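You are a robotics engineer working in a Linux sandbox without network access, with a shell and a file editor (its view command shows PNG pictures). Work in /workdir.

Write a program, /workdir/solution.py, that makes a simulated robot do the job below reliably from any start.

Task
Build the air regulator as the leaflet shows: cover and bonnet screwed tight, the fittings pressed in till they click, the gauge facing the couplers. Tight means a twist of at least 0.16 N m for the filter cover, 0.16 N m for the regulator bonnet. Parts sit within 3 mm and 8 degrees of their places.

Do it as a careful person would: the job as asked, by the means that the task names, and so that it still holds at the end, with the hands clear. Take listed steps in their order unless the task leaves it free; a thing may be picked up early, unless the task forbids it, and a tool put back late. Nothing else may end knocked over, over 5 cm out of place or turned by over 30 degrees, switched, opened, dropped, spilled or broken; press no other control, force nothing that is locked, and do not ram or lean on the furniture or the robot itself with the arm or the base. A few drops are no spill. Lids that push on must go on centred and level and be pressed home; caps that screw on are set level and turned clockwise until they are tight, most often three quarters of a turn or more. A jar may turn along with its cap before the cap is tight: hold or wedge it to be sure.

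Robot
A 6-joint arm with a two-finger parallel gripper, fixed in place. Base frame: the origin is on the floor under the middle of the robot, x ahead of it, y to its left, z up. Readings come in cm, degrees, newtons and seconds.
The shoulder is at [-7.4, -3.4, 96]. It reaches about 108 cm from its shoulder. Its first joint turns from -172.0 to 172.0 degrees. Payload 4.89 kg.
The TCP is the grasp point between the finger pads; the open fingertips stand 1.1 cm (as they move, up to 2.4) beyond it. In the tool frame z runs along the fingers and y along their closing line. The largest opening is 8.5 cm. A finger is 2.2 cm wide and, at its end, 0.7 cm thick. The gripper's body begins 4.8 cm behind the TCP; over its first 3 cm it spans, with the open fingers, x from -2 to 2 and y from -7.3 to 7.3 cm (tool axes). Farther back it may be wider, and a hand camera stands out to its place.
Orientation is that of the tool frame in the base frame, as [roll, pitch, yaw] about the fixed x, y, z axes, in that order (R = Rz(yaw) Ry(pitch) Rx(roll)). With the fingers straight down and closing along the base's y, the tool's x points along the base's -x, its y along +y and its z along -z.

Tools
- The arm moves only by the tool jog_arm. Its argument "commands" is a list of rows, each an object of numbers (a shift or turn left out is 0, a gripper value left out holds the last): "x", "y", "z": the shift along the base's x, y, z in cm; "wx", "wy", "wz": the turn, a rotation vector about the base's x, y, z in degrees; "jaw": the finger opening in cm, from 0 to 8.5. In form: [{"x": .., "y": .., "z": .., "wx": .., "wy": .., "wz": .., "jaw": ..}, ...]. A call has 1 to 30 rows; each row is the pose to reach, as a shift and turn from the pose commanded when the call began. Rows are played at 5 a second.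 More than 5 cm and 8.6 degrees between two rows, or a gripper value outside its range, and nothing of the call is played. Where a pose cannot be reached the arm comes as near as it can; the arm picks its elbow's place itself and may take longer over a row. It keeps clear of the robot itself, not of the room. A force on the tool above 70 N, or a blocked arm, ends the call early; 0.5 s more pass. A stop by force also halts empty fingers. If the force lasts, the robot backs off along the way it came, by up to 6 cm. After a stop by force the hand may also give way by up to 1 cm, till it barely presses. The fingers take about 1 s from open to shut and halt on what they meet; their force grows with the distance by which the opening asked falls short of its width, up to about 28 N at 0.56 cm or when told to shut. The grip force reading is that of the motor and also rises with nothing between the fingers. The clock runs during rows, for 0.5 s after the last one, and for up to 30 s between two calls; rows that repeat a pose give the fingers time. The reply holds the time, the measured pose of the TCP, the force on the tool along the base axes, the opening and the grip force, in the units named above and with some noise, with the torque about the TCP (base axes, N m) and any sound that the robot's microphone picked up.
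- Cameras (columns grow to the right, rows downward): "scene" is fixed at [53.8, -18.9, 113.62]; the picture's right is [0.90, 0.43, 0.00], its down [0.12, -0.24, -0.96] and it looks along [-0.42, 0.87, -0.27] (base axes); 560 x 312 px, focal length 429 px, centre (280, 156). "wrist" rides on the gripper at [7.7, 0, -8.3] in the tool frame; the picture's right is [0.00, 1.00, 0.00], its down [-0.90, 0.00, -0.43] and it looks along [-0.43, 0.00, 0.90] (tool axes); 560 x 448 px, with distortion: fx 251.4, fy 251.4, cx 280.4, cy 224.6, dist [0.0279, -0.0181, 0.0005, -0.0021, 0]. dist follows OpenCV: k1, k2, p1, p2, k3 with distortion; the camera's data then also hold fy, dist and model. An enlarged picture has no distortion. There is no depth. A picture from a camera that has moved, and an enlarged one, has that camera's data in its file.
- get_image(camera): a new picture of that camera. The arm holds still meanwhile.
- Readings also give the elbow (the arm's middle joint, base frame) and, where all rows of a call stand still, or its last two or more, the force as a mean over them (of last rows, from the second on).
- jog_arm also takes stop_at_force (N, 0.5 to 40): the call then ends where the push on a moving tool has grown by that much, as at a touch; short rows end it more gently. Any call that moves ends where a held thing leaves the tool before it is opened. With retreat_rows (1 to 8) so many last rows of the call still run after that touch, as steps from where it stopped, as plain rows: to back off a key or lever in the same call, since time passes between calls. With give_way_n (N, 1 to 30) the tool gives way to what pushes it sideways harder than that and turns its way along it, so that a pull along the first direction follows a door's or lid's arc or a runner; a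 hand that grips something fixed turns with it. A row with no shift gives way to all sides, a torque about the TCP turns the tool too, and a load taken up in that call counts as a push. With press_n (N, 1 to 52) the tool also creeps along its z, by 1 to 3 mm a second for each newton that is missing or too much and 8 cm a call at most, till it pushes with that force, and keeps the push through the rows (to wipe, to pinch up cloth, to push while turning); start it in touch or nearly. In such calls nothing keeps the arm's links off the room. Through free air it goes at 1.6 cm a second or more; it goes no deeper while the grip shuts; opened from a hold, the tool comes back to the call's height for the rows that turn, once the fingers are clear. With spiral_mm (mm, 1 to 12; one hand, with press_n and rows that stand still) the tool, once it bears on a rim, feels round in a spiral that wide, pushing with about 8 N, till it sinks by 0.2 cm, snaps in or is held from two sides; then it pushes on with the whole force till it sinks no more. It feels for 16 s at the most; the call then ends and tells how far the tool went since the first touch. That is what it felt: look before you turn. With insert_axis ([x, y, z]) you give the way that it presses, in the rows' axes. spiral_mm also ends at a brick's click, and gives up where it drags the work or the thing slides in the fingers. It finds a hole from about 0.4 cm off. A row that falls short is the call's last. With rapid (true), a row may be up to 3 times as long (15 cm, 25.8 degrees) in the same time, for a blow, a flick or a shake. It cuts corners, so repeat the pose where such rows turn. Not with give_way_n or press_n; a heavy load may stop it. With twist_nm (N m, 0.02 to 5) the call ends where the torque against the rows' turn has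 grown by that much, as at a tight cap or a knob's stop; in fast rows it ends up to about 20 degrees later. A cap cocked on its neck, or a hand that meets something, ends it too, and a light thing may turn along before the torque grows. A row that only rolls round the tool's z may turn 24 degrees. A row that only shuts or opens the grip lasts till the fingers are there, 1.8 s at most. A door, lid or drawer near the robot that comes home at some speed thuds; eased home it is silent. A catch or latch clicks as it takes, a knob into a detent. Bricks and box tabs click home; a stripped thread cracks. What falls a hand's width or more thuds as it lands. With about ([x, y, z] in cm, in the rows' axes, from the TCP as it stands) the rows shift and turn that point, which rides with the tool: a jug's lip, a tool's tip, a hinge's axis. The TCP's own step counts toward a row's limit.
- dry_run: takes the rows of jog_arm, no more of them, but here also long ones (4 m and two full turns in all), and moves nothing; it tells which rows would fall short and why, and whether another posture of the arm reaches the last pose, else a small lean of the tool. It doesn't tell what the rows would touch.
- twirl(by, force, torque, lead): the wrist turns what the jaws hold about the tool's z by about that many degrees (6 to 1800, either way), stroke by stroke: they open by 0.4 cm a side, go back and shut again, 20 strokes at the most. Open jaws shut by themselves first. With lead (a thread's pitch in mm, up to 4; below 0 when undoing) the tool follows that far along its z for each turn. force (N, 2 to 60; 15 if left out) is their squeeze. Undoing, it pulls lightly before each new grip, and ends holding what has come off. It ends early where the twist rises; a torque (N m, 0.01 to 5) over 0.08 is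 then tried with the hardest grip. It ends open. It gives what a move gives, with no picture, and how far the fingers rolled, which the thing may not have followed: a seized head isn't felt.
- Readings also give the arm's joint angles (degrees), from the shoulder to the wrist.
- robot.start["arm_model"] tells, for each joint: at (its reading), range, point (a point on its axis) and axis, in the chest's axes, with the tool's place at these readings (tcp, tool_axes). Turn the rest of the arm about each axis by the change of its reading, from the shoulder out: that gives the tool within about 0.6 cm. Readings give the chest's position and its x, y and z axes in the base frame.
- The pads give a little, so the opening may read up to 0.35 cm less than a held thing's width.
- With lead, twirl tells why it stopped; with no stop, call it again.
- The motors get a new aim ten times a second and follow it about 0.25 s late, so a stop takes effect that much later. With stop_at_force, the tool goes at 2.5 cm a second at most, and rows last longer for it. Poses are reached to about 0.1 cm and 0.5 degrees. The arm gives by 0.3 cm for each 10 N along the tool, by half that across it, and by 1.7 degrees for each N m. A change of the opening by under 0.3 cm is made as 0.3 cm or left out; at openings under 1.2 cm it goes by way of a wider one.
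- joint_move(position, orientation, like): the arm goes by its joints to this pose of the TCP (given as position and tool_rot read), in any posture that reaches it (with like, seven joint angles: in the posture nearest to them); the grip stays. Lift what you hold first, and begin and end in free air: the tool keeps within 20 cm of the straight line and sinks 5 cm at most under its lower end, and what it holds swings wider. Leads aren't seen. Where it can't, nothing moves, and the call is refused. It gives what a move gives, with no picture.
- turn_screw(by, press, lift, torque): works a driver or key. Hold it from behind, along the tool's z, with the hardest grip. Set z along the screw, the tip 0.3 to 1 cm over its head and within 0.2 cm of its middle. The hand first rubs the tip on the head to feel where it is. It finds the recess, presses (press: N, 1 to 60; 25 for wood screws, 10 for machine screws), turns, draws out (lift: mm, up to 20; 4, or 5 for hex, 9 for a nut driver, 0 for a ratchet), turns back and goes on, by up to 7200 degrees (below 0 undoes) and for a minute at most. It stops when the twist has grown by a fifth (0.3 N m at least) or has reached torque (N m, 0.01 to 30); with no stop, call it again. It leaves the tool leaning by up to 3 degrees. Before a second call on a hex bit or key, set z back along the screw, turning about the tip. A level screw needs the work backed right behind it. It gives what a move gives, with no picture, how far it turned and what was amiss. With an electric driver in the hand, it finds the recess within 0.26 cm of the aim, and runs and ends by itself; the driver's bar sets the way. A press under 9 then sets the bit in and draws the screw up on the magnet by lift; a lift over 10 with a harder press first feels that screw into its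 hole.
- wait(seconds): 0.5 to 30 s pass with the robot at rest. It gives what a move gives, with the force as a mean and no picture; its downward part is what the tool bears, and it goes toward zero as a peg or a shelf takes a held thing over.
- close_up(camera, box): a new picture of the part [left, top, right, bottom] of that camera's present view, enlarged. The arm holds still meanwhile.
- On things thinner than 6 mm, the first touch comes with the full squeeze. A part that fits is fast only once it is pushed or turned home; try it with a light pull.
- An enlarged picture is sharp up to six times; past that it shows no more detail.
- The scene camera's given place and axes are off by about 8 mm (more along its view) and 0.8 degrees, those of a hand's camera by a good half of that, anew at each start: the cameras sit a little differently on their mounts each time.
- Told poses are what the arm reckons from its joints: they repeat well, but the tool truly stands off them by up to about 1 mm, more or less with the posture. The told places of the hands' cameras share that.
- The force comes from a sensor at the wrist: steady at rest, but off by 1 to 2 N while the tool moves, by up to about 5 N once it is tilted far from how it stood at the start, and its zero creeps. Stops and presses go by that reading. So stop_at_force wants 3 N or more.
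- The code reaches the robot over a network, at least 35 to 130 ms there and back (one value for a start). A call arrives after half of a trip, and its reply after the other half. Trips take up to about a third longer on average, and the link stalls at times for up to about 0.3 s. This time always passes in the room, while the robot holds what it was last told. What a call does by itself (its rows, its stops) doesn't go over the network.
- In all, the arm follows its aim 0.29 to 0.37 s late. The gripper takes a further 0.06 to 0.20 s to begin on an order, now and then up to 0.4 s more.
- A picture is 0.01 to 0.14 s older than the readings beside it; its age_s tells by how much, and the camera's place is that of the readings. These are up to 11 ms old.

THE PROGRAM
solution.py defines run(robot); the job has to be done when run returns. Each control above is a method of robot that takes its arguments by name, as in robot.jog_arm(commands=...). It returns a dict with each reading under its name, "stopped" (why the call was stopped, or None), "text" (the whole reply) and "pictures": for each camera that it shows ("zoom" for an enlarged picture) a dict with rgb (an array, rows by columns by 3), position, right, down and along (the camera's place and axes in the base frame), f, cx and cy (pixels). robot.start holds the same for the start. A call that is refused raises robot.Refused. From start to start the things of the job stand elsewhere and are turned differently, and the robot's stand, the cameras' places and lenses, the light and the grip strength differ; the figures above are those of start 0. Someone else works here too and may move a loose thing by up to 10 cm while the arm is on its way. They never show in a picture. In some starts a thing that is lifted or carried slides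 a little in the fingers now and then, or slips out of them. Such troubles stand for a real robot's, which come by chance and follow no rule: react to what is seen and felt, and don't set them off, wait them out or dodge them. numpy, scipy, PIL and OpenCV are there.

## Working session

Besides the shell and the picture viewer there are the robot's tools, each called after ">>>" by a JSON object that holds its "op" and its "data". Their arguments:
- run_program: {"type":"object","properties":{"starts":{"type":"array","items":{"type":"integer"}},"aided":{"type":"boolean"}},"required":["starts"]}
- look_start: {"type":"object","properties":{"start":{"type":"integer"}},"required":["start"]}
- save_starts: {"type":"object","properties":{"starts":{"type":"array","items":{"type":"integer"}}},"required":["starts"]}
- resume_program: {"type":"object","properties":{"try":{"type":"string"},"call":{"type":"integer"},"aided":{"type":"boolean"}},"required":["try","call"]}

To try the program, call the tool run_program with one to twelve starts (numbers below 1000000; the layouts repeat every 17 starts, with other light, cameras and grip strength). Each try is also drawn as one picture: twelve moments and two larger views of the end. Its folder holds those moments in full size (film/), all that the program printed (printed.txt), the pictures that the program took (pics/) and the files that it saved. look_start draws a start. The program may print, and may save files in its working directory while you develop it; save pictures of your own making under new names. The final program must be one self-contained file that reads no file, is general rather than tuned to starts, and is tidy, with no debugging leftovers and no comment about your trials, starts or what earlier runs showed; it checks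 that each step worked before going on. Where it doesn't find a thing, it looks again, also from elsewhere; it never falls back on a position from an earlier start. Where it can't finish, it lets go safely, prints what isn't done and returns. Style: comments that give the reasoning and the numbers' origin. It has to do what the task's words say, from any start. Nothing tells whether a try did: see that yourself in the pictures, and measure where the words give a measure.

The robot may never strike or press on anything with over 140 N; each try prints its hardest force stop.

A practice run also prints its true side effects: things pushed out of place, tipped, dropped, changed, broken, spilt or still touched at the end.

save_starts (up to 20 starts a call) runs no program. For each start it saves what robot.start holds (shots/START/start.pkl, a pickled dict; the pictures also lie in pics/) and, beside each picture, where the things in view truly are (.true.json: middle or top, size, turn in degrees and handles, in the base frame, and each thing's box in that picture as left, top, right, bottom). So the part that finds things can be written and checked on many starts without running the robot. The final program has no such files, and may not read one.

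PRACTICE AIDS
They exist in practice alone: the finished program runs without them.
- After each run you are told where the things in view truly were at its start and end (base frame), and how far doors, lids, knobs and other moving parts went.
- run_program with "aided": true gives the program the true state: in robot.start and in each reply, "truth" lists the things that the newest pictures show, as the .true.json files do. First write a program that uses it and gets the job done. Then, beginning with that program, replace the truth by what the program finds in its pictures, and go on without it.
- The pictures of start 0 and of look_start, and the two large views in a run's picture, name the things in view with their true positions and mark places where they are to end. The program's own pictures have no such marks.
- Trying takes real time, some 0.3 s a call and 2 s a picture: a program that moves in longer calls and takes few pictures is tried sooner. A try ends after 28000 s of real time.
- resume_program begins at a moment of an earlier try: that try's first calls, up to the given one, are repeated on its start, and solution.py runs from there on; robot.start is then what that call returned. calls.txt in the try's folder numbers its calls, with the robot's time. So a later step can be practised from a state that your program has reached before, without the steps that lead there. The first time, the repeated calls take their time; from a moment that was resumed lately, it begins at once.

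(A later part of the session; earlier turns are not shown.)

View /tmp/m_scene.png

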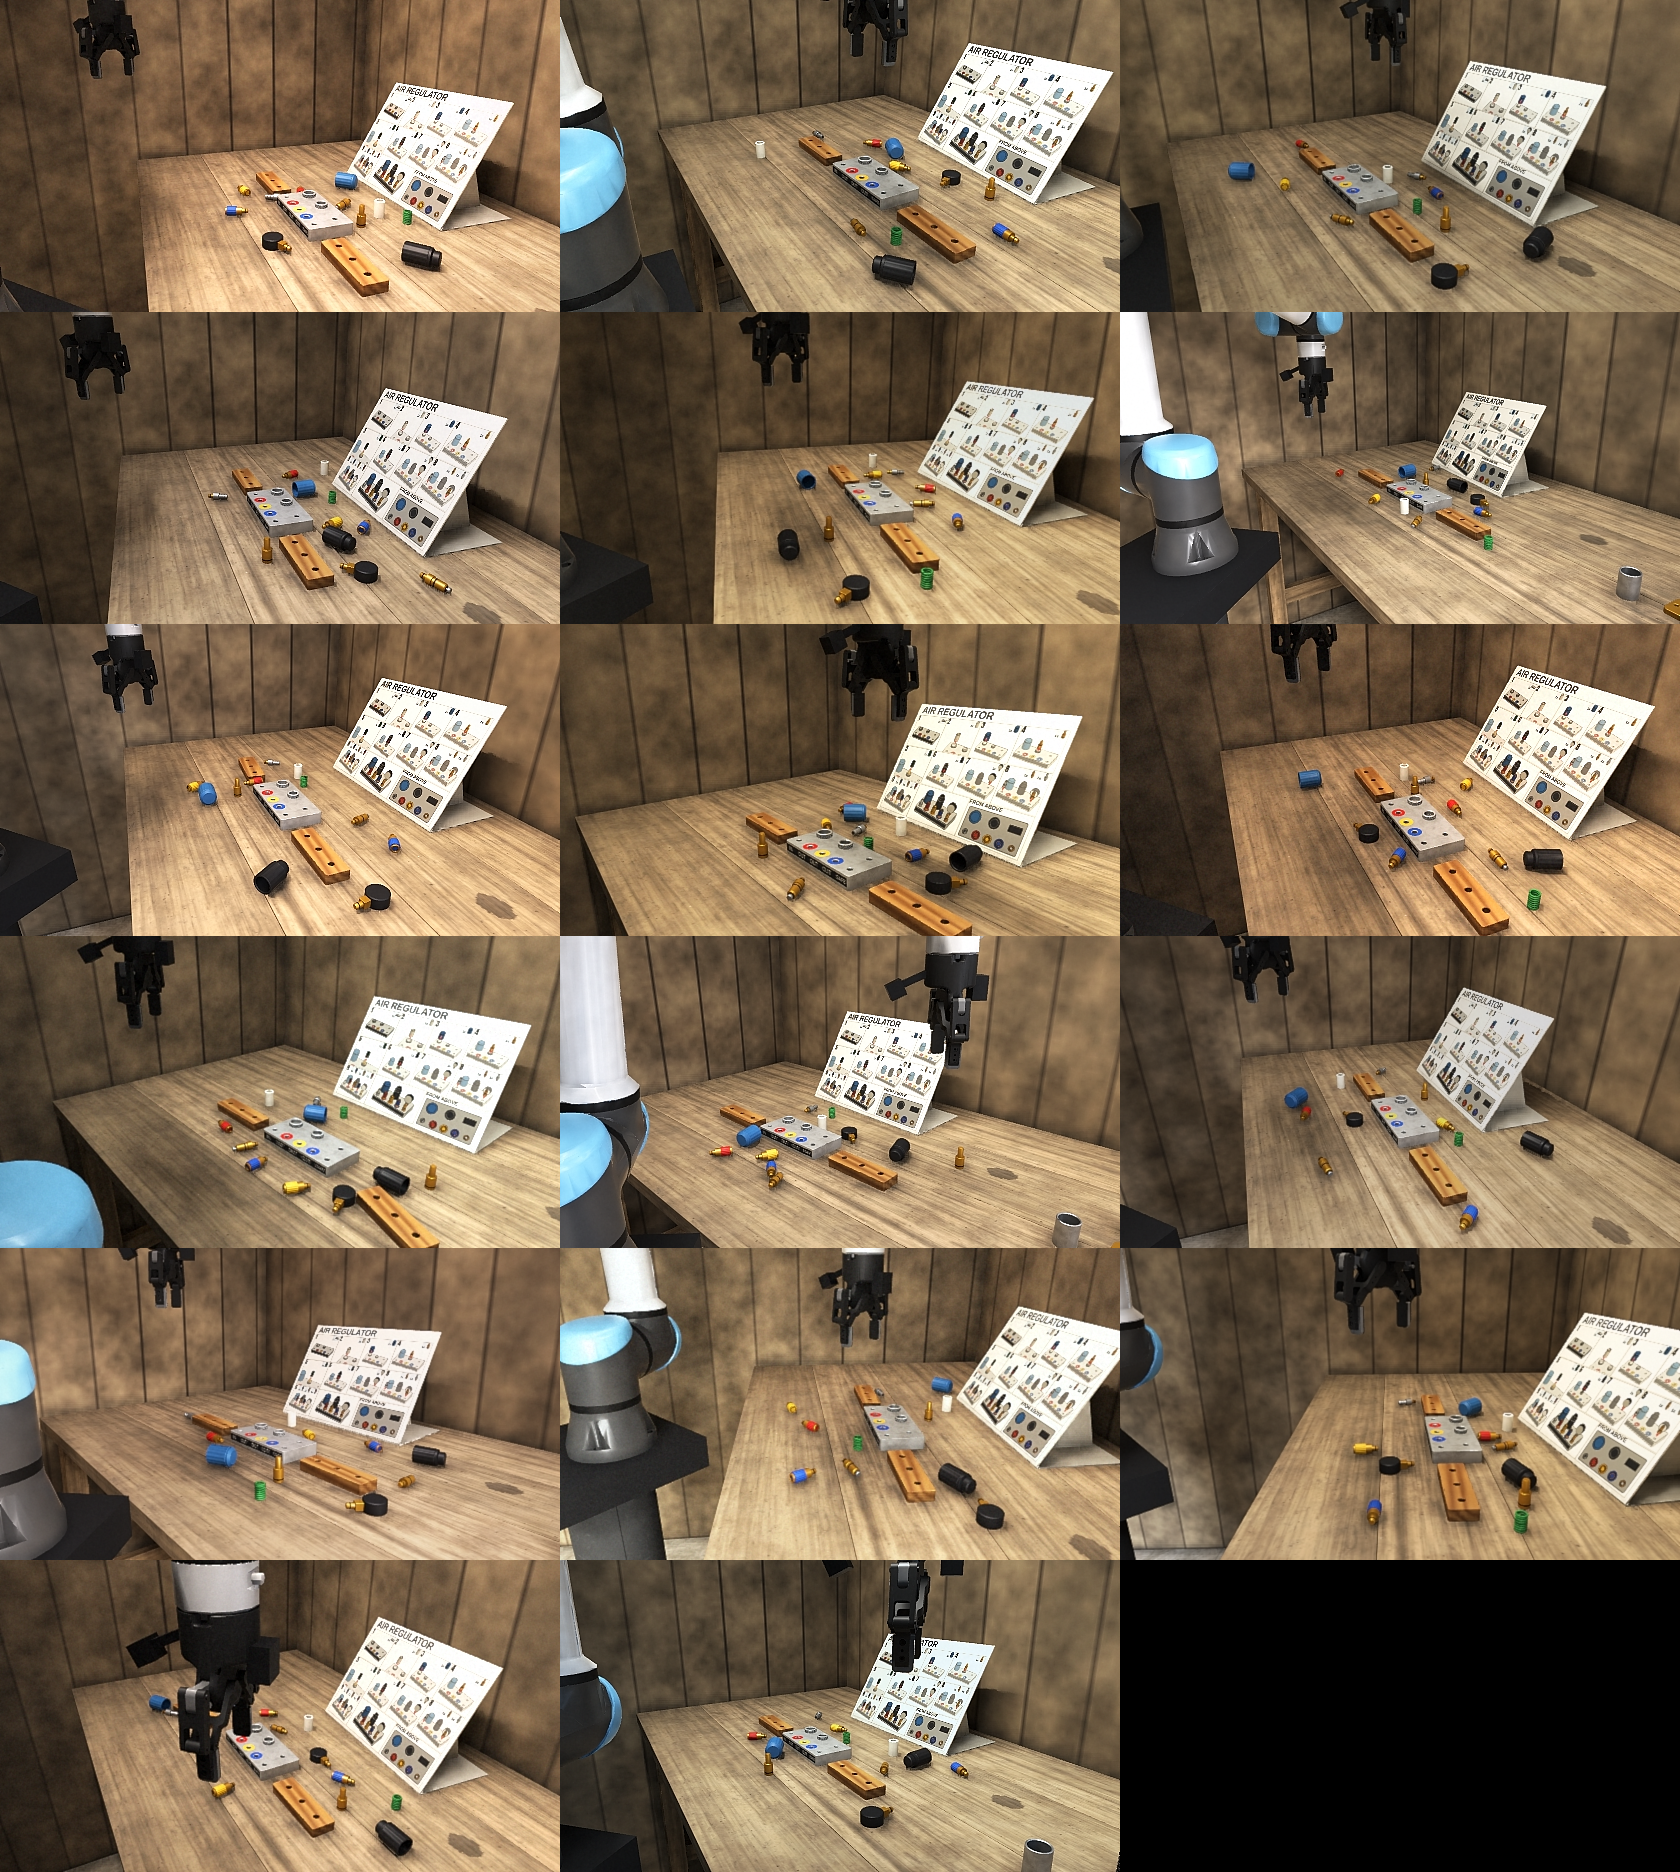

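```bash
cd /workdir; cat > solution.py <<'E'
import numpy as np
from PIL import Image
def run(robot):
    r=robot.close_up(camera='scene',box=[310,70,530,230])
    print(r['text']); print({k:(v if k!='rgb' else v.shape) for k,v in r['pictures']['zoom'].items()})
    for b in ([340,80,440,150],[420,80,520,150],[320,130,420,200],[400,140,500,220]):
        r=robot.close_up(camera='scene',box=b)
        print(r['pictures']['zoom']['rgb'].shape)
    r=robot.close_up(camera='scene',box=[220,180,340,270])
    r=robot.close_up(camera='wrist',box=[180,124,380,324])
    print(r['text']); print({k:(v if k!='rgb' else v.shape) for k,v in r['pictures']['zoom'].items()})
    r=robot.jog_arm(commands=[{'z':1}])
    print(r['text'], r.keys(), r['pictures'].keys())
    print([a for a in dir(robot) if not a.startswith('_')])
E
```

```text
(no output)
```

>>> {"op": "run_program", "data": {"starts": [7], "aided": true}}

```text
start 7: the program ran to its end; ended at 1 s after 8 calls; force stops 0; side effects: none; picture: runs/003_start7/film.png
truly, at the start (base frame, cm): filter element middle [75.8, 27.8, 76.0], turned -136.0 degrees; valve plunger middle [46.4, 36.2, 76.5], turned -175.0 degrees; coil spring middle [64.1, 25.1, 75.5], turned 5.0 degrees; hose nipple middle [69.0, 33.9, 74.9], turned -162.0 degrees; red coupler middle [75.7, 47.9, 75.1], turned -163.0 degrees; yellow coupler middle [64.5, 40.1, 75.1], turned -117.0 degrees; blue coupler middle [69.2, 16.4, 75.1], turned -5.0 degrees; safety valve middle [44.0, 19.8, 74.9], turned 144.0 degrees; pressure gauge middle [64.4, 5.7, 75.1], turned -123.0 degrees; filter cover middle [73.6, 41.1, 76.1], turned -42.0 degrees; regulator bonnet middle [74.1, 8.8, 75.9], turned 7.0 degrees; regulator block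 middle [56.0, 25.0, 75.9], turned -90.0 degrees; wooden stand middle [54.0, 2.5, 75.1], turned -90.0 degrees; leaflet middle [91.5, 22.6, 87.3], turned -93.0 degrees; wooden stand middle [54.0, 47.5, 75.1], turned -90.0 degrees
truly, at the end (base frame, cm): filter element middle [75.8, 27.8, 76.0], turned -136.0 degrees; valve plunger middle [46.4, 36.2, 76.5], turned -175.0 degrees; coil spring middle [64.1, 25.1, 75.5], turned 5.0 degrees; hose nipple middle [69.0, 33.9, 74.9], turned -162.0 degrees; red coupler middle [75.7, 47.9, 75.1], turned -163.0 degrees; yellow coupler middle [64.5, 40.1, 75.1], turned -117.0 degrees; blue coupler middle [69.2, 16.4, 75.1], turned -5.0 degrees; safety valve middle [44.0, 19.8, 74.9], turned 144.0 degrees; pressure gauge middle [64.4, 5.7, 75.1], turned -123.0 degrees; filter cover middle [73.6, 41.1, 76.1], turned -42.0 degrees; regulator bonnet middle [74.1, 8.8, 75.9], turned 7.0 degrees; regulator block middle [56.0, 25.0, 75.9], turned -90.0 degrees; wooden stand middle [54.0, 2.5, 75.1], turned -90.0 degrees; leaflet middle [91.5, 22.6, 87.3], turned -93.0 degrees; wooden stand middle [54.0, 47.5, 75.1], turned -90.0 degrees
1.95 times; it has an f, cx and cy of its own
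{'position': array([ 11.94, -35.71, 109.26]), 'right': array([ 0.7991, -0.6012,  0.    ]), 'down': array([-0.1468, -0.1951, -0.9697]), 'along': array([ 0.583 ,  0.7749, -0.2442]), 'f': 835.8, 'cx': 14.0, 'cy': 167.7, 'age_s': 0.106, 'rgb': (312, 560, 3)}
(312, 560, 3)
(312, 560, 3)
(312, 560, 3)
(312, 560, 3)
2.24 times; it has an f, cx and cy of its own
{'position': array([ 48.64,  13.9 , 111.46]), 'right': array([ 5.e-04,  1.e+00, -1.e-04]), 'down': array([ 9.028e-01, -4.000e-04,  4.302e-01]), 'along': array([ 4.302e-01, -2.000e-04, -9.028e-01]), 'f': 562.2, 'cx': 280.1, 'cy': 224.1, 'age_s': 0.024, 'rgb': (445, 560, 3)}
time: 1.3
position: [56.29, 13.98, 104.18]
tool_rot: [180.0, 0.0, 180.0]
wrist_force: [-0.2, 0.2, 0.1]
wrist_torque: [-0.03, -0.06, -0.02]
finger_gap: 8.51
grip_force: 0.0
joint angles: [0.6, 3.5, 0.0, 101.4, 104.9, 90.0, 0.6]
elbow: [8.61, 0.7, 138.39]
joints allow a turn about the tool's z of: [170.0, -170.0]
chest position: [0.0, -0.01, 96.01]
chest axes: [[1.0, 0.0, 0.0], [0.0, 1.0, 0.0], [0.0, 0.0, 1.0]] dict_keys(['stopped', 'text', 'time', 'position', 'tool_rot', 'wrist_force', 'wrist_torque', 'finger_gap', 'grip_force', 'joint angles', 'elbow', "joints allow a turn about the tool's z of", 'chest position', 'chest axes', 'truth', 'pictures']) dict_keys([])
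['Refused', 'start']
```

```bash
cd /workdir; ls -R runs/003_start7; cat runs/003_start7/calls.txt; cat runs/003_start7/printed.txt | head -20; python3 - <<'E'
from PIL import Image
import glob
fs=sorted(glob.glob('runs/003_start7/pics/*zoom*.png'))
print(fs)
M=Image.new('RGB',(1120*2,624*2))
for i,f in enumerate(fs[1:5]):
    M.paste(Image.open(f).resize((1120,624),Image.LANCZOS),((i%2)*1120,(i//2)*624))
M.save('/tmp/a.png')
E
```

```text
runs/003_start7:
calls.txt
film
film.png
pics
printed.txt
solution.py

runs/003_start7/film:
00_0s.png
01_0s.png
02_0s.png
03_0s.png
04_0s.png
05_0s.png
06_1s.png
07_1s.png
08_1s.png
09_1s.png
10_1s.png
11_1s.png

runs/003_start7/pics:
000_scene.json
000_scene.png
000_wrist.json
000_wrist.png
001_zoom.json
001_zoom.png
002_zoom.json
002_zoom.png
003_zoom.json
003_zoom.png
004_zoom.json
004_zoom.png
005_zoom.json
005_zoom.png
006_zoom.json
006_zoom.png
007_zoom.json
007_zoom.png
1 0.1 s close_up
2 0.1 s close_up
3 0.2 s close_up
4 0.3 s close_up
5 0.3 s close_up
6 0.4 s close_up
7 0.5 s close_up
8 1.3 s jog_arm
1.95 times; it has an f, cx and cy of its own
{'position': array([ 11.94, -35.71, 109.26]), 'right': array([ 0.7991, -0.6012,  0.    ]), 'down': array([-0.1468, -0.1951, -0.9697]), 'along': array([ 0.583 ,  0.7749, -0.2442]), 'f': 835.8, 'cx': 14.0, 'cy': 167.7, 'age_s': 0.106, 'rgb': (312, 560, 3)}
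(312, 560, 3)
(312, 560, 3)
(312, 560, 3)
(312, 560, 3)
2.24 times; it has an f, cx and cy of its own
{'position': array([ 48.64,  13.9 , 111.46]), 'right': array([ 5.e-04,  1.e+00, -1.e-04]), 'down': array([ 9.028e-01, -4.000e-04,  4.302e-01]), 'along': array([ 4.302e-01, -2.000e-04, -9.028e-01]), 'f': 562.2, 'cx': 280.1, 'cy': 224.1, 'age_s': 0.024, 'rgb': (445, 560, 3)}
time: 1.3
position: [56.29, 13.98, 104.18]
tool_rot: [180.0, 0.0, 180.0]
wrist_force: [-0.2, 0.2, 0.1]
wrist_torque: [-0.03, -0.06, -0.02]
finger_gap: 8.51
grip_force: 0.0
joint angles: [0.6, 3.5, 0.0, 101.4, 104.9, 90.0, 0.6]
elbow: [8.61, 0.7, 138.39]
joints allow a turn about the tool's z of: [170.0, -170.0]
chest position: [0.0, -0.01, 96.01]
chest axes: [[1.0, 0.0, 0.0], [0.0, 1.0, 0.0], [0.0, 0.0, 1.0]] dict_keys(['stopped', 'text', 'time', 'position', 'tool_rot', 'wrist_force', 'wrist_torque', 'finger_gap', 'grip_force', 'joint angles', 'elbow', "joints allow a turn about the tool's z of", 'chest position', 'chest axes', 'truth', 'pictures']) dict_keys([])
['runs/003_start7/pics/001_zoom.png', 'runs/003_start7/pics/002_zoom.png', 'runs/003_start7/pics/003_zoom.png', 'runs/003_start7/pics/004_zoom.png', 'runs/003_start7/pics/005_zoom.png', 'runs/003_start7/pics/006_zoom.png', 'runs/003_start7/pics/007_zoom.png']
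```

View /tmp/a.png

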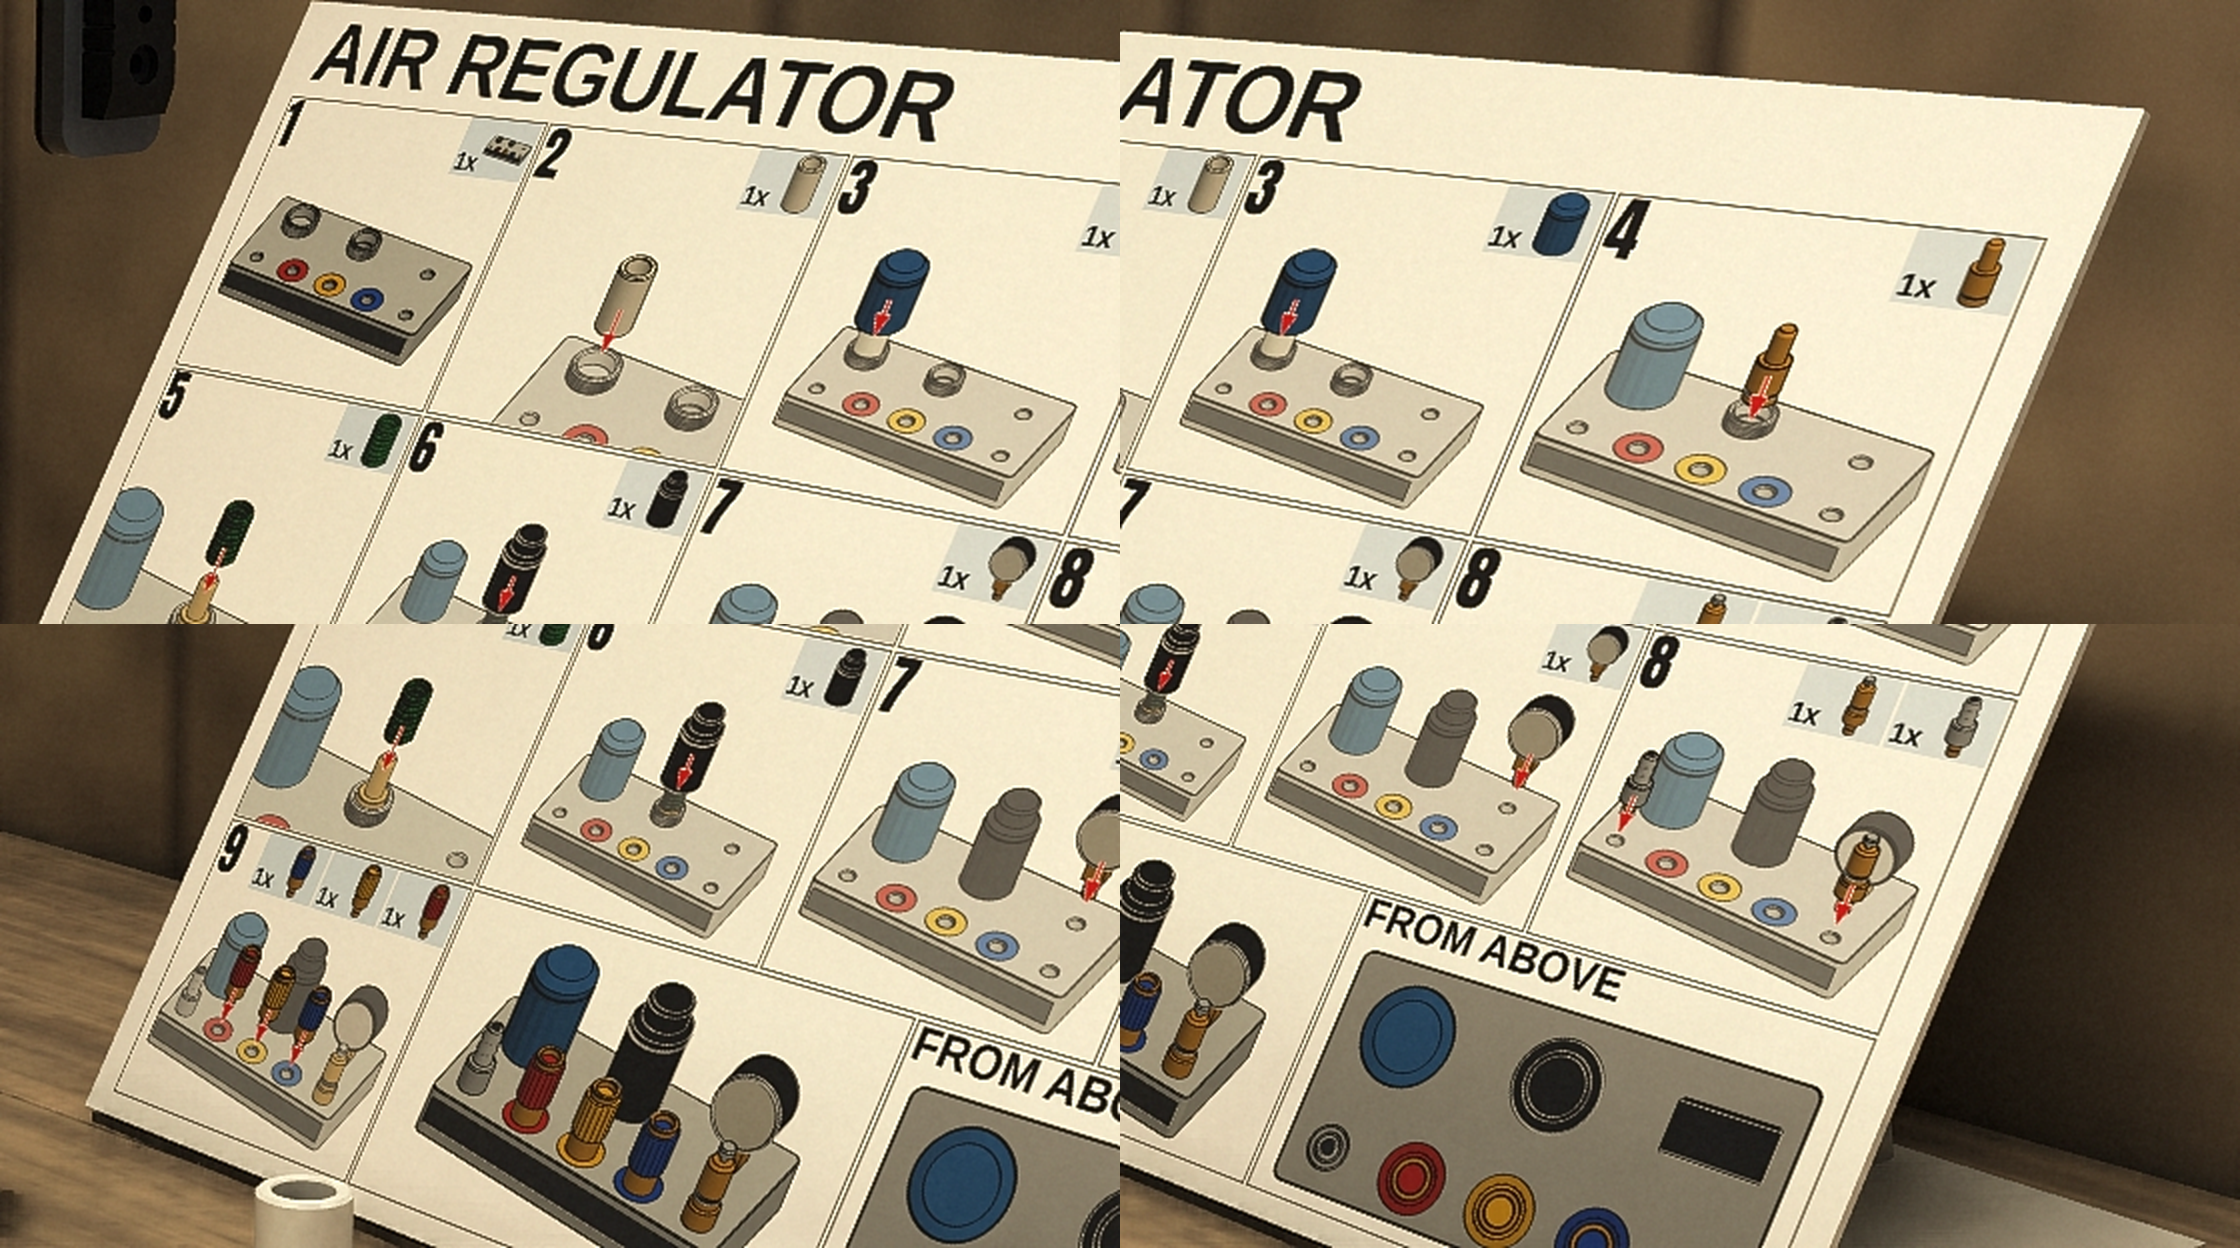

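```bash
mkdir -p /workdir/dev && cd /workdir/dev && cat > base0.py <<'E'
import numpy as np, pickle, json, math, time
from scipy.spatial.transform import Rotation as Rot
def rpy(a): return Rot.from_euler('xyz',a,degrees=True).as_matrix()
def rv(v): return Rot.from_rotvec(np.asarray(v,float),degrees=True).as_matrix()
def down(yaw):  # tool x along yaw
    c,s=np.cos(np.radians(yaw)),np.sin(np.radians(yaw))
    return np.array([[c,s,0],[s,-c,0],[0,0,-1.]])
class A:
    def __init__(s,robot):
        s.r=robot; s.last=robot.start; s.p=np.array(robot.start['position'],float); s.R=rpy(robot.start['tool_rot']); s.log=[]
    def go(s,p,R=None,jaw=None,step=4.5,ang=8,hold=1,**kw):
        p=np.array(p,float); R=s.R if R is None else R
        while True:
            d=p-s.p; w=Rot.from_matrix(R@s.R.T).as_rotvec(degrees=True)
            n=max(1,int(np.ceil(max(np.linalg.norm(d)/step,np.linalg.norm(w)/ang))))
            m=min(n,28); rows=[]
            for i in range(1,m+1):
                a=d*i/n; b=w*i/n
                row=dict(x=a[0],y=a[1],z=a[2],wx=b[0],wy=b[1],wz=b[2])
                if jaw is not None: row['jaw']=jaw
                rows.append({k:float(v) for k,v in row.items()})
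            if m==n: rows+= [rows[-1]]*hold
            s.last=s.r.jog_arm(commands=rows,**kw)
            s.p=s.p+d*m/n; s.R=rv(w*m/n)@s.R
            if s.last['stopped'] or kw:
                s.p=np.array(s.last['position'],float); s.R=rpy(s.last['tool_rot']); print('stop',s.last['stopped']); return s.last
            if m==n: return s.last
    def shot(s,name,box=None,cam='wrist'):
        r=s.r.get_image(camera=cam) if box is None else s.r.close_up(camera=cam,box=[int(b) for b in box])
        pic=r['pictures']['zoom' if box is not None else cam]
        s.log.append(dict(name=name,pic=pic,box=box,position=s.last['position'],tool_rot=s.last['tool_rot'],truth=r.get('truth'),keys=list(r.keys()),text=r['text']))
        return r
    def save(s): pickle.dump(s.log,open('log.pkl','wb'))
CAM=np.array([7.7,0,-8.3]); CAX=np.array([[0,1,0],[-.9025,0,-.4307],[-.4307,0,.9025]])
E
cat > t1.py <<'E'
def run(robot):
    a=A(robot)
    T={t['name']:t for t in robot.start['truth']}
    def look(P,dist,yaw,tilt):
        # camera axis tilted `tilt` from vertical
        R0=down(yaw); R=rv(R0[:,1]*(25.5-tilt))@R0
        al=R@CAX[2]
        p=np.array(P)-al*dist-R@CAM
        a.go(p,R); print(a.last['position'],a.last['tool_rot'],al,a.last['joint angles'])
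    look([56,25,77.8],30,180,0)
    a.shot('block'); a.shot('blockz',[150,120,410,328])
    for c in ([230,224],[330,224]):
        a.shot('blockzz',[c[0]-65,c[1]-52,c[0]+65,c[1]+52])
    look([56,25,77.8],30,180,50)
    a.shot('block'); a.shot('blockz',[150,120,410,328])
    look([54,2.5,76.2],26,180,0)
    a.shot('stand',[190,152,370,296])
    for n in ['pressure gauge','regulator bonnet','blue coupler','safety valve','valve plunger','coil spring','filter element','hose nipple','yellow coupler','filter cover','red coupler']:
        t=T[n]
        look(t['centre'],26,180,0 if t['tilt']>45 else 45)
        a.shot(n,[233,186,327,262])
    a.save()
E
cat base0.py t1.py > ../solution.py
```

```text
(no output)
```

>>> {"op": "run_program", "data": {"starts": [7], "aided": true}}

```text
start 7: the program ran to its end; ended at 25 s after 32 calls; force stops 0; side effects: none; picture: runs/004_start7/film.png
truly, at the start (base frame, cm): filter element middle [75.8, 27.8, 76.0], turned -136.0 degrees; valve plunger middle [46.4, 36.2, 76.5], turned -175.0 degrees; coil spring middle [64.1, 25.1, 75.5], turned 5.0 degrees; hose nipple middle [69.0, 33.9, 74.9], turned -162.0 degrees; red coupler middle [75.7, 47.9, 75.1], turned -163.0 degrees; yellow coupler middle [64.5, 40.1, 75.1], turned -117.0 degrees; blue coupler middle [69.2, 16.4, 75.1], turned -5.0 degrees; safety valve middle [44.0, 19.8, 74.9], turned 144.0 degrees; pressure gauge middle [64.4, 5.7, 75.1], turned -123.0 degrees; filter cover middle [73.6, 41.1, 76.1], turned -42.0 degrees; regulator bonnet middle [74.1, 8.8, 75.9], turned 7.0 degrees; regulator block middle [56.0, 25.0, 75.9], turned -90.0 degrees; wooden stand middle [54.0, 2.5, 75.1], turned -90.0 degrees; leaflet middle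 [91.5, 22.6, 87.3], turned -93.0 degrees; wooden stand middle [54.0, 47.5, 75.1], turned -90.0 degrees
truly, at the end (base frame, cm): filter element middle [75.8, 27.8, 76.0], turned -136.0 degrees; valve plunger middle [46.4, 36.2, 76.5], turned -175.0 degrees; coil spring middle [64.1, 25.1, 75.5], turned 5.0 degrees; hose nipple middle [69.0, 33.9, 74.9], turned -162.0 degrees; red coupler middle [75.7, 47.9, 75.1], turned -163.0 degrees; yellow coupler middle [64.5, 40.1, 75.1], turned -117.0 degrees; blue coupler middle [69.2, 16.4, 75.1], turned -5.0 degrees; safety valve middle [44.0, 19.8, 74.9], turned 144.0 degrees; pressure gauge middle [64.4, 5.7, 75.1], turned -123.0 degrees; filter cover middle [73.6, 41.1, 76.1], turned -42.0 degrees; regulator bonnet middle [74.1, 8.8, 75.9], turned 7.0 degrees; leaflet middle [91.5, 22.6, 87.3], turned -93.0 degrees; wooden stand middle [54.0, 47.5, 75.1], turned -90.0 degrees; regulator block middle [56.0, 25.0, 75.9], turned -90.0 degrees
[59.38, 25.05, 96.92] [179.9, -25.6, -179.8] [ 2.07217100e-04 -2.53767758e-20 -1.00000435e+00] [10.1, 28.6, 0.0, 76.6, 80.0, 85.6, 9.0]
[43.46, 25.03, 92.71] [-180.0, 24.4, -179.8] [ 7.66180971e-01 -9.38301074e-17 -6.42631667e-01] [21.2, -3.3, 0.0, 138.0, 157.6, 98.5, 19.3]
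[57.38, 2.46, 91.37] [-179.9, -25.7, 179.9] [ 2.07217100e-04 -2.53767758e-20 -1.00000435e+00] [-10.2, 22.8, 0.0, 94.1, 91.5, 94.5, -9.1]
[67.79, 5.74, 90.24] [-179.8, -25.7, 179.9] [ 2.07217100e-04 -2.53767758e-20 -1.00000435e+00] [-6.1, 36.8, 0.0, 73.5, 84.8, 92.8, -5.4]
[77.44, 8.85, 91.02] [-179.8, -25.7, 180.0] [ 2.07217100e-04 -2.53767758e-20 -1.00000435e+00] [-3.2, 51.8, 0.0, 45.6, 71.8, 91.5, -2.8]
[72.59, 16.41, 90.24] [-179.8, -25.6, 179.9] [ 2.07217100e-04 -2.53767758e-20 -1.00000435e+00] [2.3, 45.9, 0.0, 57.6, 77.9, 89.2, 2.1]
[47.37, 19.79, 90.04] [-179.8, -25.6, 179.9] [ 2.07217100e-04 -2.53767758e-20 -1.00000435e+00] [7.0, 15.8, 0.0, 106.1, 96.5, 87.1, 6.3]
[38.0, 36.22, 89.61] [180.0, 19.4, 179.9] [ 7.07256381e-01 -8.66139263e-17 -7.06963331e-01] [38.5, 6.3, 0.0, 130.2, 151.9, 101.9, 37.0]
[55.79, 25.09, 88.58] [179.9, 19.3, 179.9] [ 7.07256381e-01 -8.66139263e-17 -7.06963331e-01] [15.0, 14.8, 0.0, 122.6, 156.1, 94.8, 14.3]
[67.46, 27.8, 89.08] [180.0, 19.3, 179.9] [ 7.07256381e-01 -8.66139263e-17 -7.06963331e-01] [14.6, 26.9, 0.0, 103.0, 148.6, 94.8, 13.9]
[72.4, 33.87, 90.07] [179.9, -25.5, 179.9] [ 2.07217100e-04 -2.53767758e-20 -1.00000435e+00] [14.6, 55.0, 0.0, 41.3, 71.5, 83.6, 13.3]
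[67.86, 40.13, 90.28] [179.9, -25.5, -180.0] [ 2.07217100e-04 -2.53767758e-20 -1.00000435e+00] [19.7, 52.4, 0.0, 46.0, 74.2, 81.6, 17.9]
[74.84, 40.87, 91.02] [179.8, -25.4, 179.9] [ 2.07217100e-04 -2.53767758e-20 -1.00000435e+00] [18.6, 73.8, 0.0, 2.6, 52.4, 81.9, 17.0]
[74.83, 41.05, 90.96] [179.7, -25.3, 179.9] [ 2.07217100e-04 -2.53767758e-20 -1.00000435e+00] [18.7, 74.6, 0.0, 1.1, 51.8, 81.9, 17.1]
```

```bash
cd /workdir; ls runs/004_start7; cat > dev/mont.py <<'E'
import sys,pickle,numpy as np
from PIL import Image,ImageDraw
def mont(ims,out,cols=3,scale=1,names=None):
    ims=[Image.fromarray(i) if isinstance(i,np.ndarray) else i for i in ims]
    w=int(max(i.width for i in ims)*scale);h=int(max(i.height for i in ims)*scale)
    M=Image.new('RGB',(w*cols,h*((len(ims)+cols-1)//cols)))
    for k,i in enumerate(ims):
        j=i.resize((int(i.width*scale),int(i.height*scale)),Image.LANCZOS) if scale!=1 else i.copy()
        if names: ImageDraw.Draw(j).text((4,4),str(names[k]),fill=(0,255,255))
        M.paste(j,((k%cols)*w,(k//cols)*h))
    M.save(out)
if __name__=='__main__':
    L=pickle.load(open(sys.argv[1],'rb')); a,b=int(sys.argv[2]),int(sys.argv[3])
    mont([l['pic']['rgb'] for l in L[a:b]],'/tmp/a.png',names=[l['name'] for l in L[a:b]])
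E
python3 dev/mont.py runs/004_start7/log.pkl 0 18; python3 -c "
import pickle
L=pickle.load(open('runs/004_start7/log.pkl','rb'))
print(L[0]['keys'],L[0]['text']);print(L[1]['keys'],L[1]['text'])
print(L[0]['truth'][-1])
"
```

```text
calls.txt
film
film.png
log.pkl
pics
printed.txt
solution.py
['stopped', 'text', 'taken', 'truth', 'pictures'] taken
['stopped', 'text', '2.15 times; it has an f, cx and cy of its own', 'truth', 'pictures'] 2.15 times; it has an f, cx and cy of its own
{'name': 'leaflet', 'centre': [91.5, 22.6, 87.3], 'size': [42.0, 19.3, 26.5], 'yaw': -93.0, 'tilt': 0, 'foot_top_z': [74.0, 100.5]}
```

View /tmp/a.png

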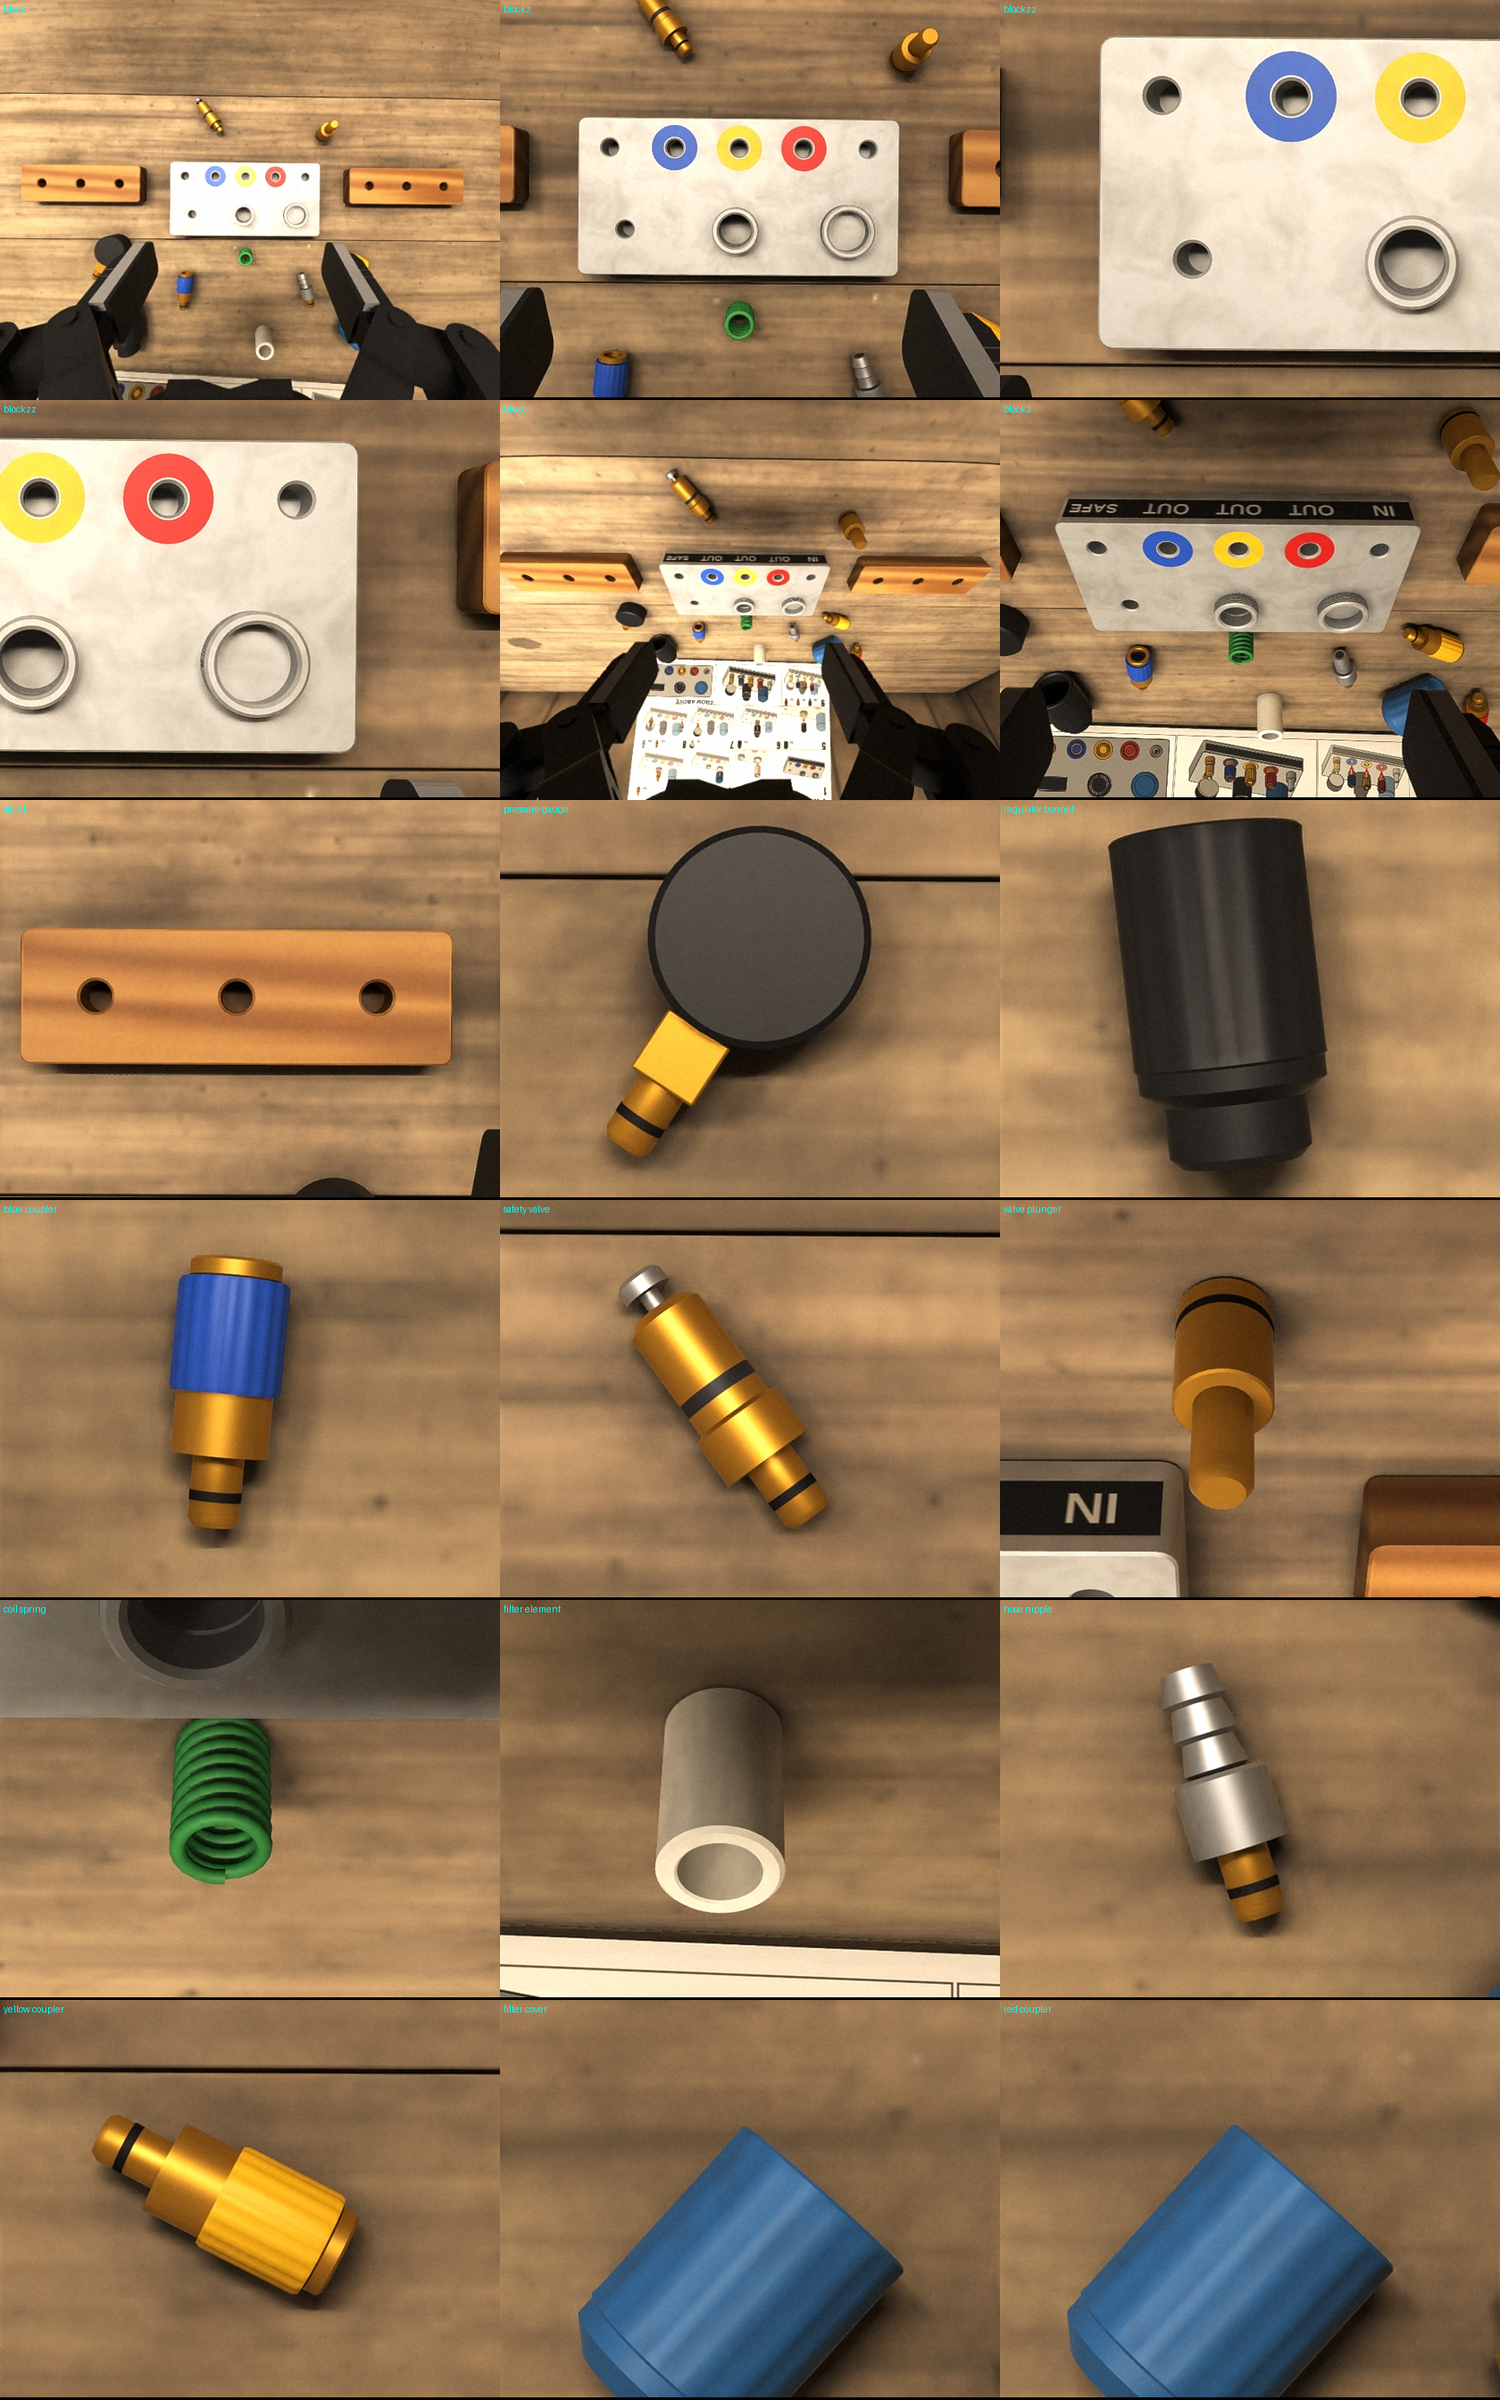

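```bash
cd /workdir; cat > dev/geo.py <<'E'
import numpy as np,cv2,pickle
def proj(pic,P):
    d=np.asarray(P,float)-pic['position']; z=d@pic['along']; x=d@pic['right']/z; y=d@pic['down']/z
    if 'dist' in pic:
        k1,k2,p1,p2,k3=pic['dist']; r=x*x+y*y; g=1+k1*r+k2*r*r+k3*r**3
        x,y=x*g+2*p1*x*y+p2*(r+2*x*x), y*g+p1*(r+2*y*y)+2*p2*x*y
    return np.stack([pic['cx']+pic['f']*x,pic['cy']+pic.get('fy',pic['f'])*y],-1)
def rect(pic,o,u,v,ur,vr,res=0.01,grid=0.5):
    a=np.arange(ur[0],ur[1],res);b=np.arange(vr[1],vr[0],-res)
    P=np.array(o)+a[None,:,None]*np.array(u)+b[:,None,None]*np.array(v)
    q=proj(pic,P).astype(np.float32)-0.5
    im=cv2.remap(pic['rgb'],q[...,0],q[...,1],cv2.INTER_CUBIC)
    if grid:
        o2=im.copy()
        for x in np.arange(np.ceil(ur[0]/grid)*grid,ur[1],grid):
            i=int(round((x-ur[0])/res)); cv2.line(o2,(i,0),(i,len(b)),(0,255,255),1)
            if abs(x-round(x))<1e-6: cv2.putText(im,str(int(round(x))),(i+2,12),0,.45,(255,255,255));cv2.putText(o2,str(int(round(x))),(i+2,12),0,.45,(255,255,255))
        for y in np.arange(np.ceil(vr[0]/grid)*grid,vr[1],grid):
            i=int(round((vr[1]-y)/res)); cv2.line(o2,(0,i),(len(a),i),(0,255,255),1)
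            if abs(y-round(y))<1e-6: cv2.putText(im,str(int(round(y))),(2,i-2),0,.45,(255,255,255));cv2.putText(o2,str(int(round(y))),(2,i-2),0,.45,(255,255,255))
        im=cv2.addWeighted(im,.7,o2,.3,0)
    return im
E
cd dev; python3 - <<'E'
from geo import *
from mont import mont
L=pickle.load(open('../runs/004_start7/log.pkl','rb'))
T={t['name']:t for t in L[0]['truth']}
ims=[]
for l in L[7:]:
    t=T[l['name']]
    if l['name'] in('filter cover','red coupler'): continue
    if t['tilt']>45:
        y=np.radians(t['yaw'])
        print(t)
        u=np.array([np.cos(y),np.sin(y),0]); 
        if l['name']=='pressure gauge': u=np.array([np.sin(y),-np.cos(y),0])
        ims.append(rect(l['pic'],t['centre'],u,np.cross([0,0,1],u),(-4,4),(-2.7,2.7)))
    else:
        ims.append(rect(l['pic'],t['centre'],[0,0,1],[0,1,0],(-4,4),(-2.7,2.7)))
mont(ims,'/tmp/a.png',cols=2)
E
```

```text
{'name': 'pressure gauge', 'centre': [64.4, 5.7, 75.1], 'size': [4.2, 2.2, 6.9], 'yaw': -123.0, 'tilt': 90, 'foot_top_z': [74.0, 76.2]}
{'name': 'regulator bonnet', 'centre': [74.1, 8.8, 75.9], 'size': [3.8, 3.8, 6.4], 'yaw': 7.0, 'tilt': 90, 'foot_top_z': [74.0, 77.8]}
{'name': 'blue coupler', 'centre': [69.2, 16.4, 75.1], 'size': [2.2, 2.2, 5.2], 'yaw': -5.0, 'tilt': 90, 'foot_top_z': [74.0, 76.2]}
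{'name': 'safety valve', 'centre': [44.0, 19.8, 74.9], 'size': [1.9, 1.9, 5.8], 'yaw': 144.0, 'tilt': 94, 'foot_top_z': [73.6, 76.2]}
{'name': 'hose nipple', 'centre': [69.0, 33.9, 74.9], 'size': [1.9, 1.9, 5.0], 'yaw': -162.0, 'tilt': 90, 'foot_top_z': [74.0, 75.9]}
{'name': 'yellow coupler', 'centre': [64.5, 40.1, 75.1], 'size': [2.2, 2.2, 5.2], 'yaw': -117.0, 'tilt': 90, 'foot_top_z': [74.0, 76.2]}
```

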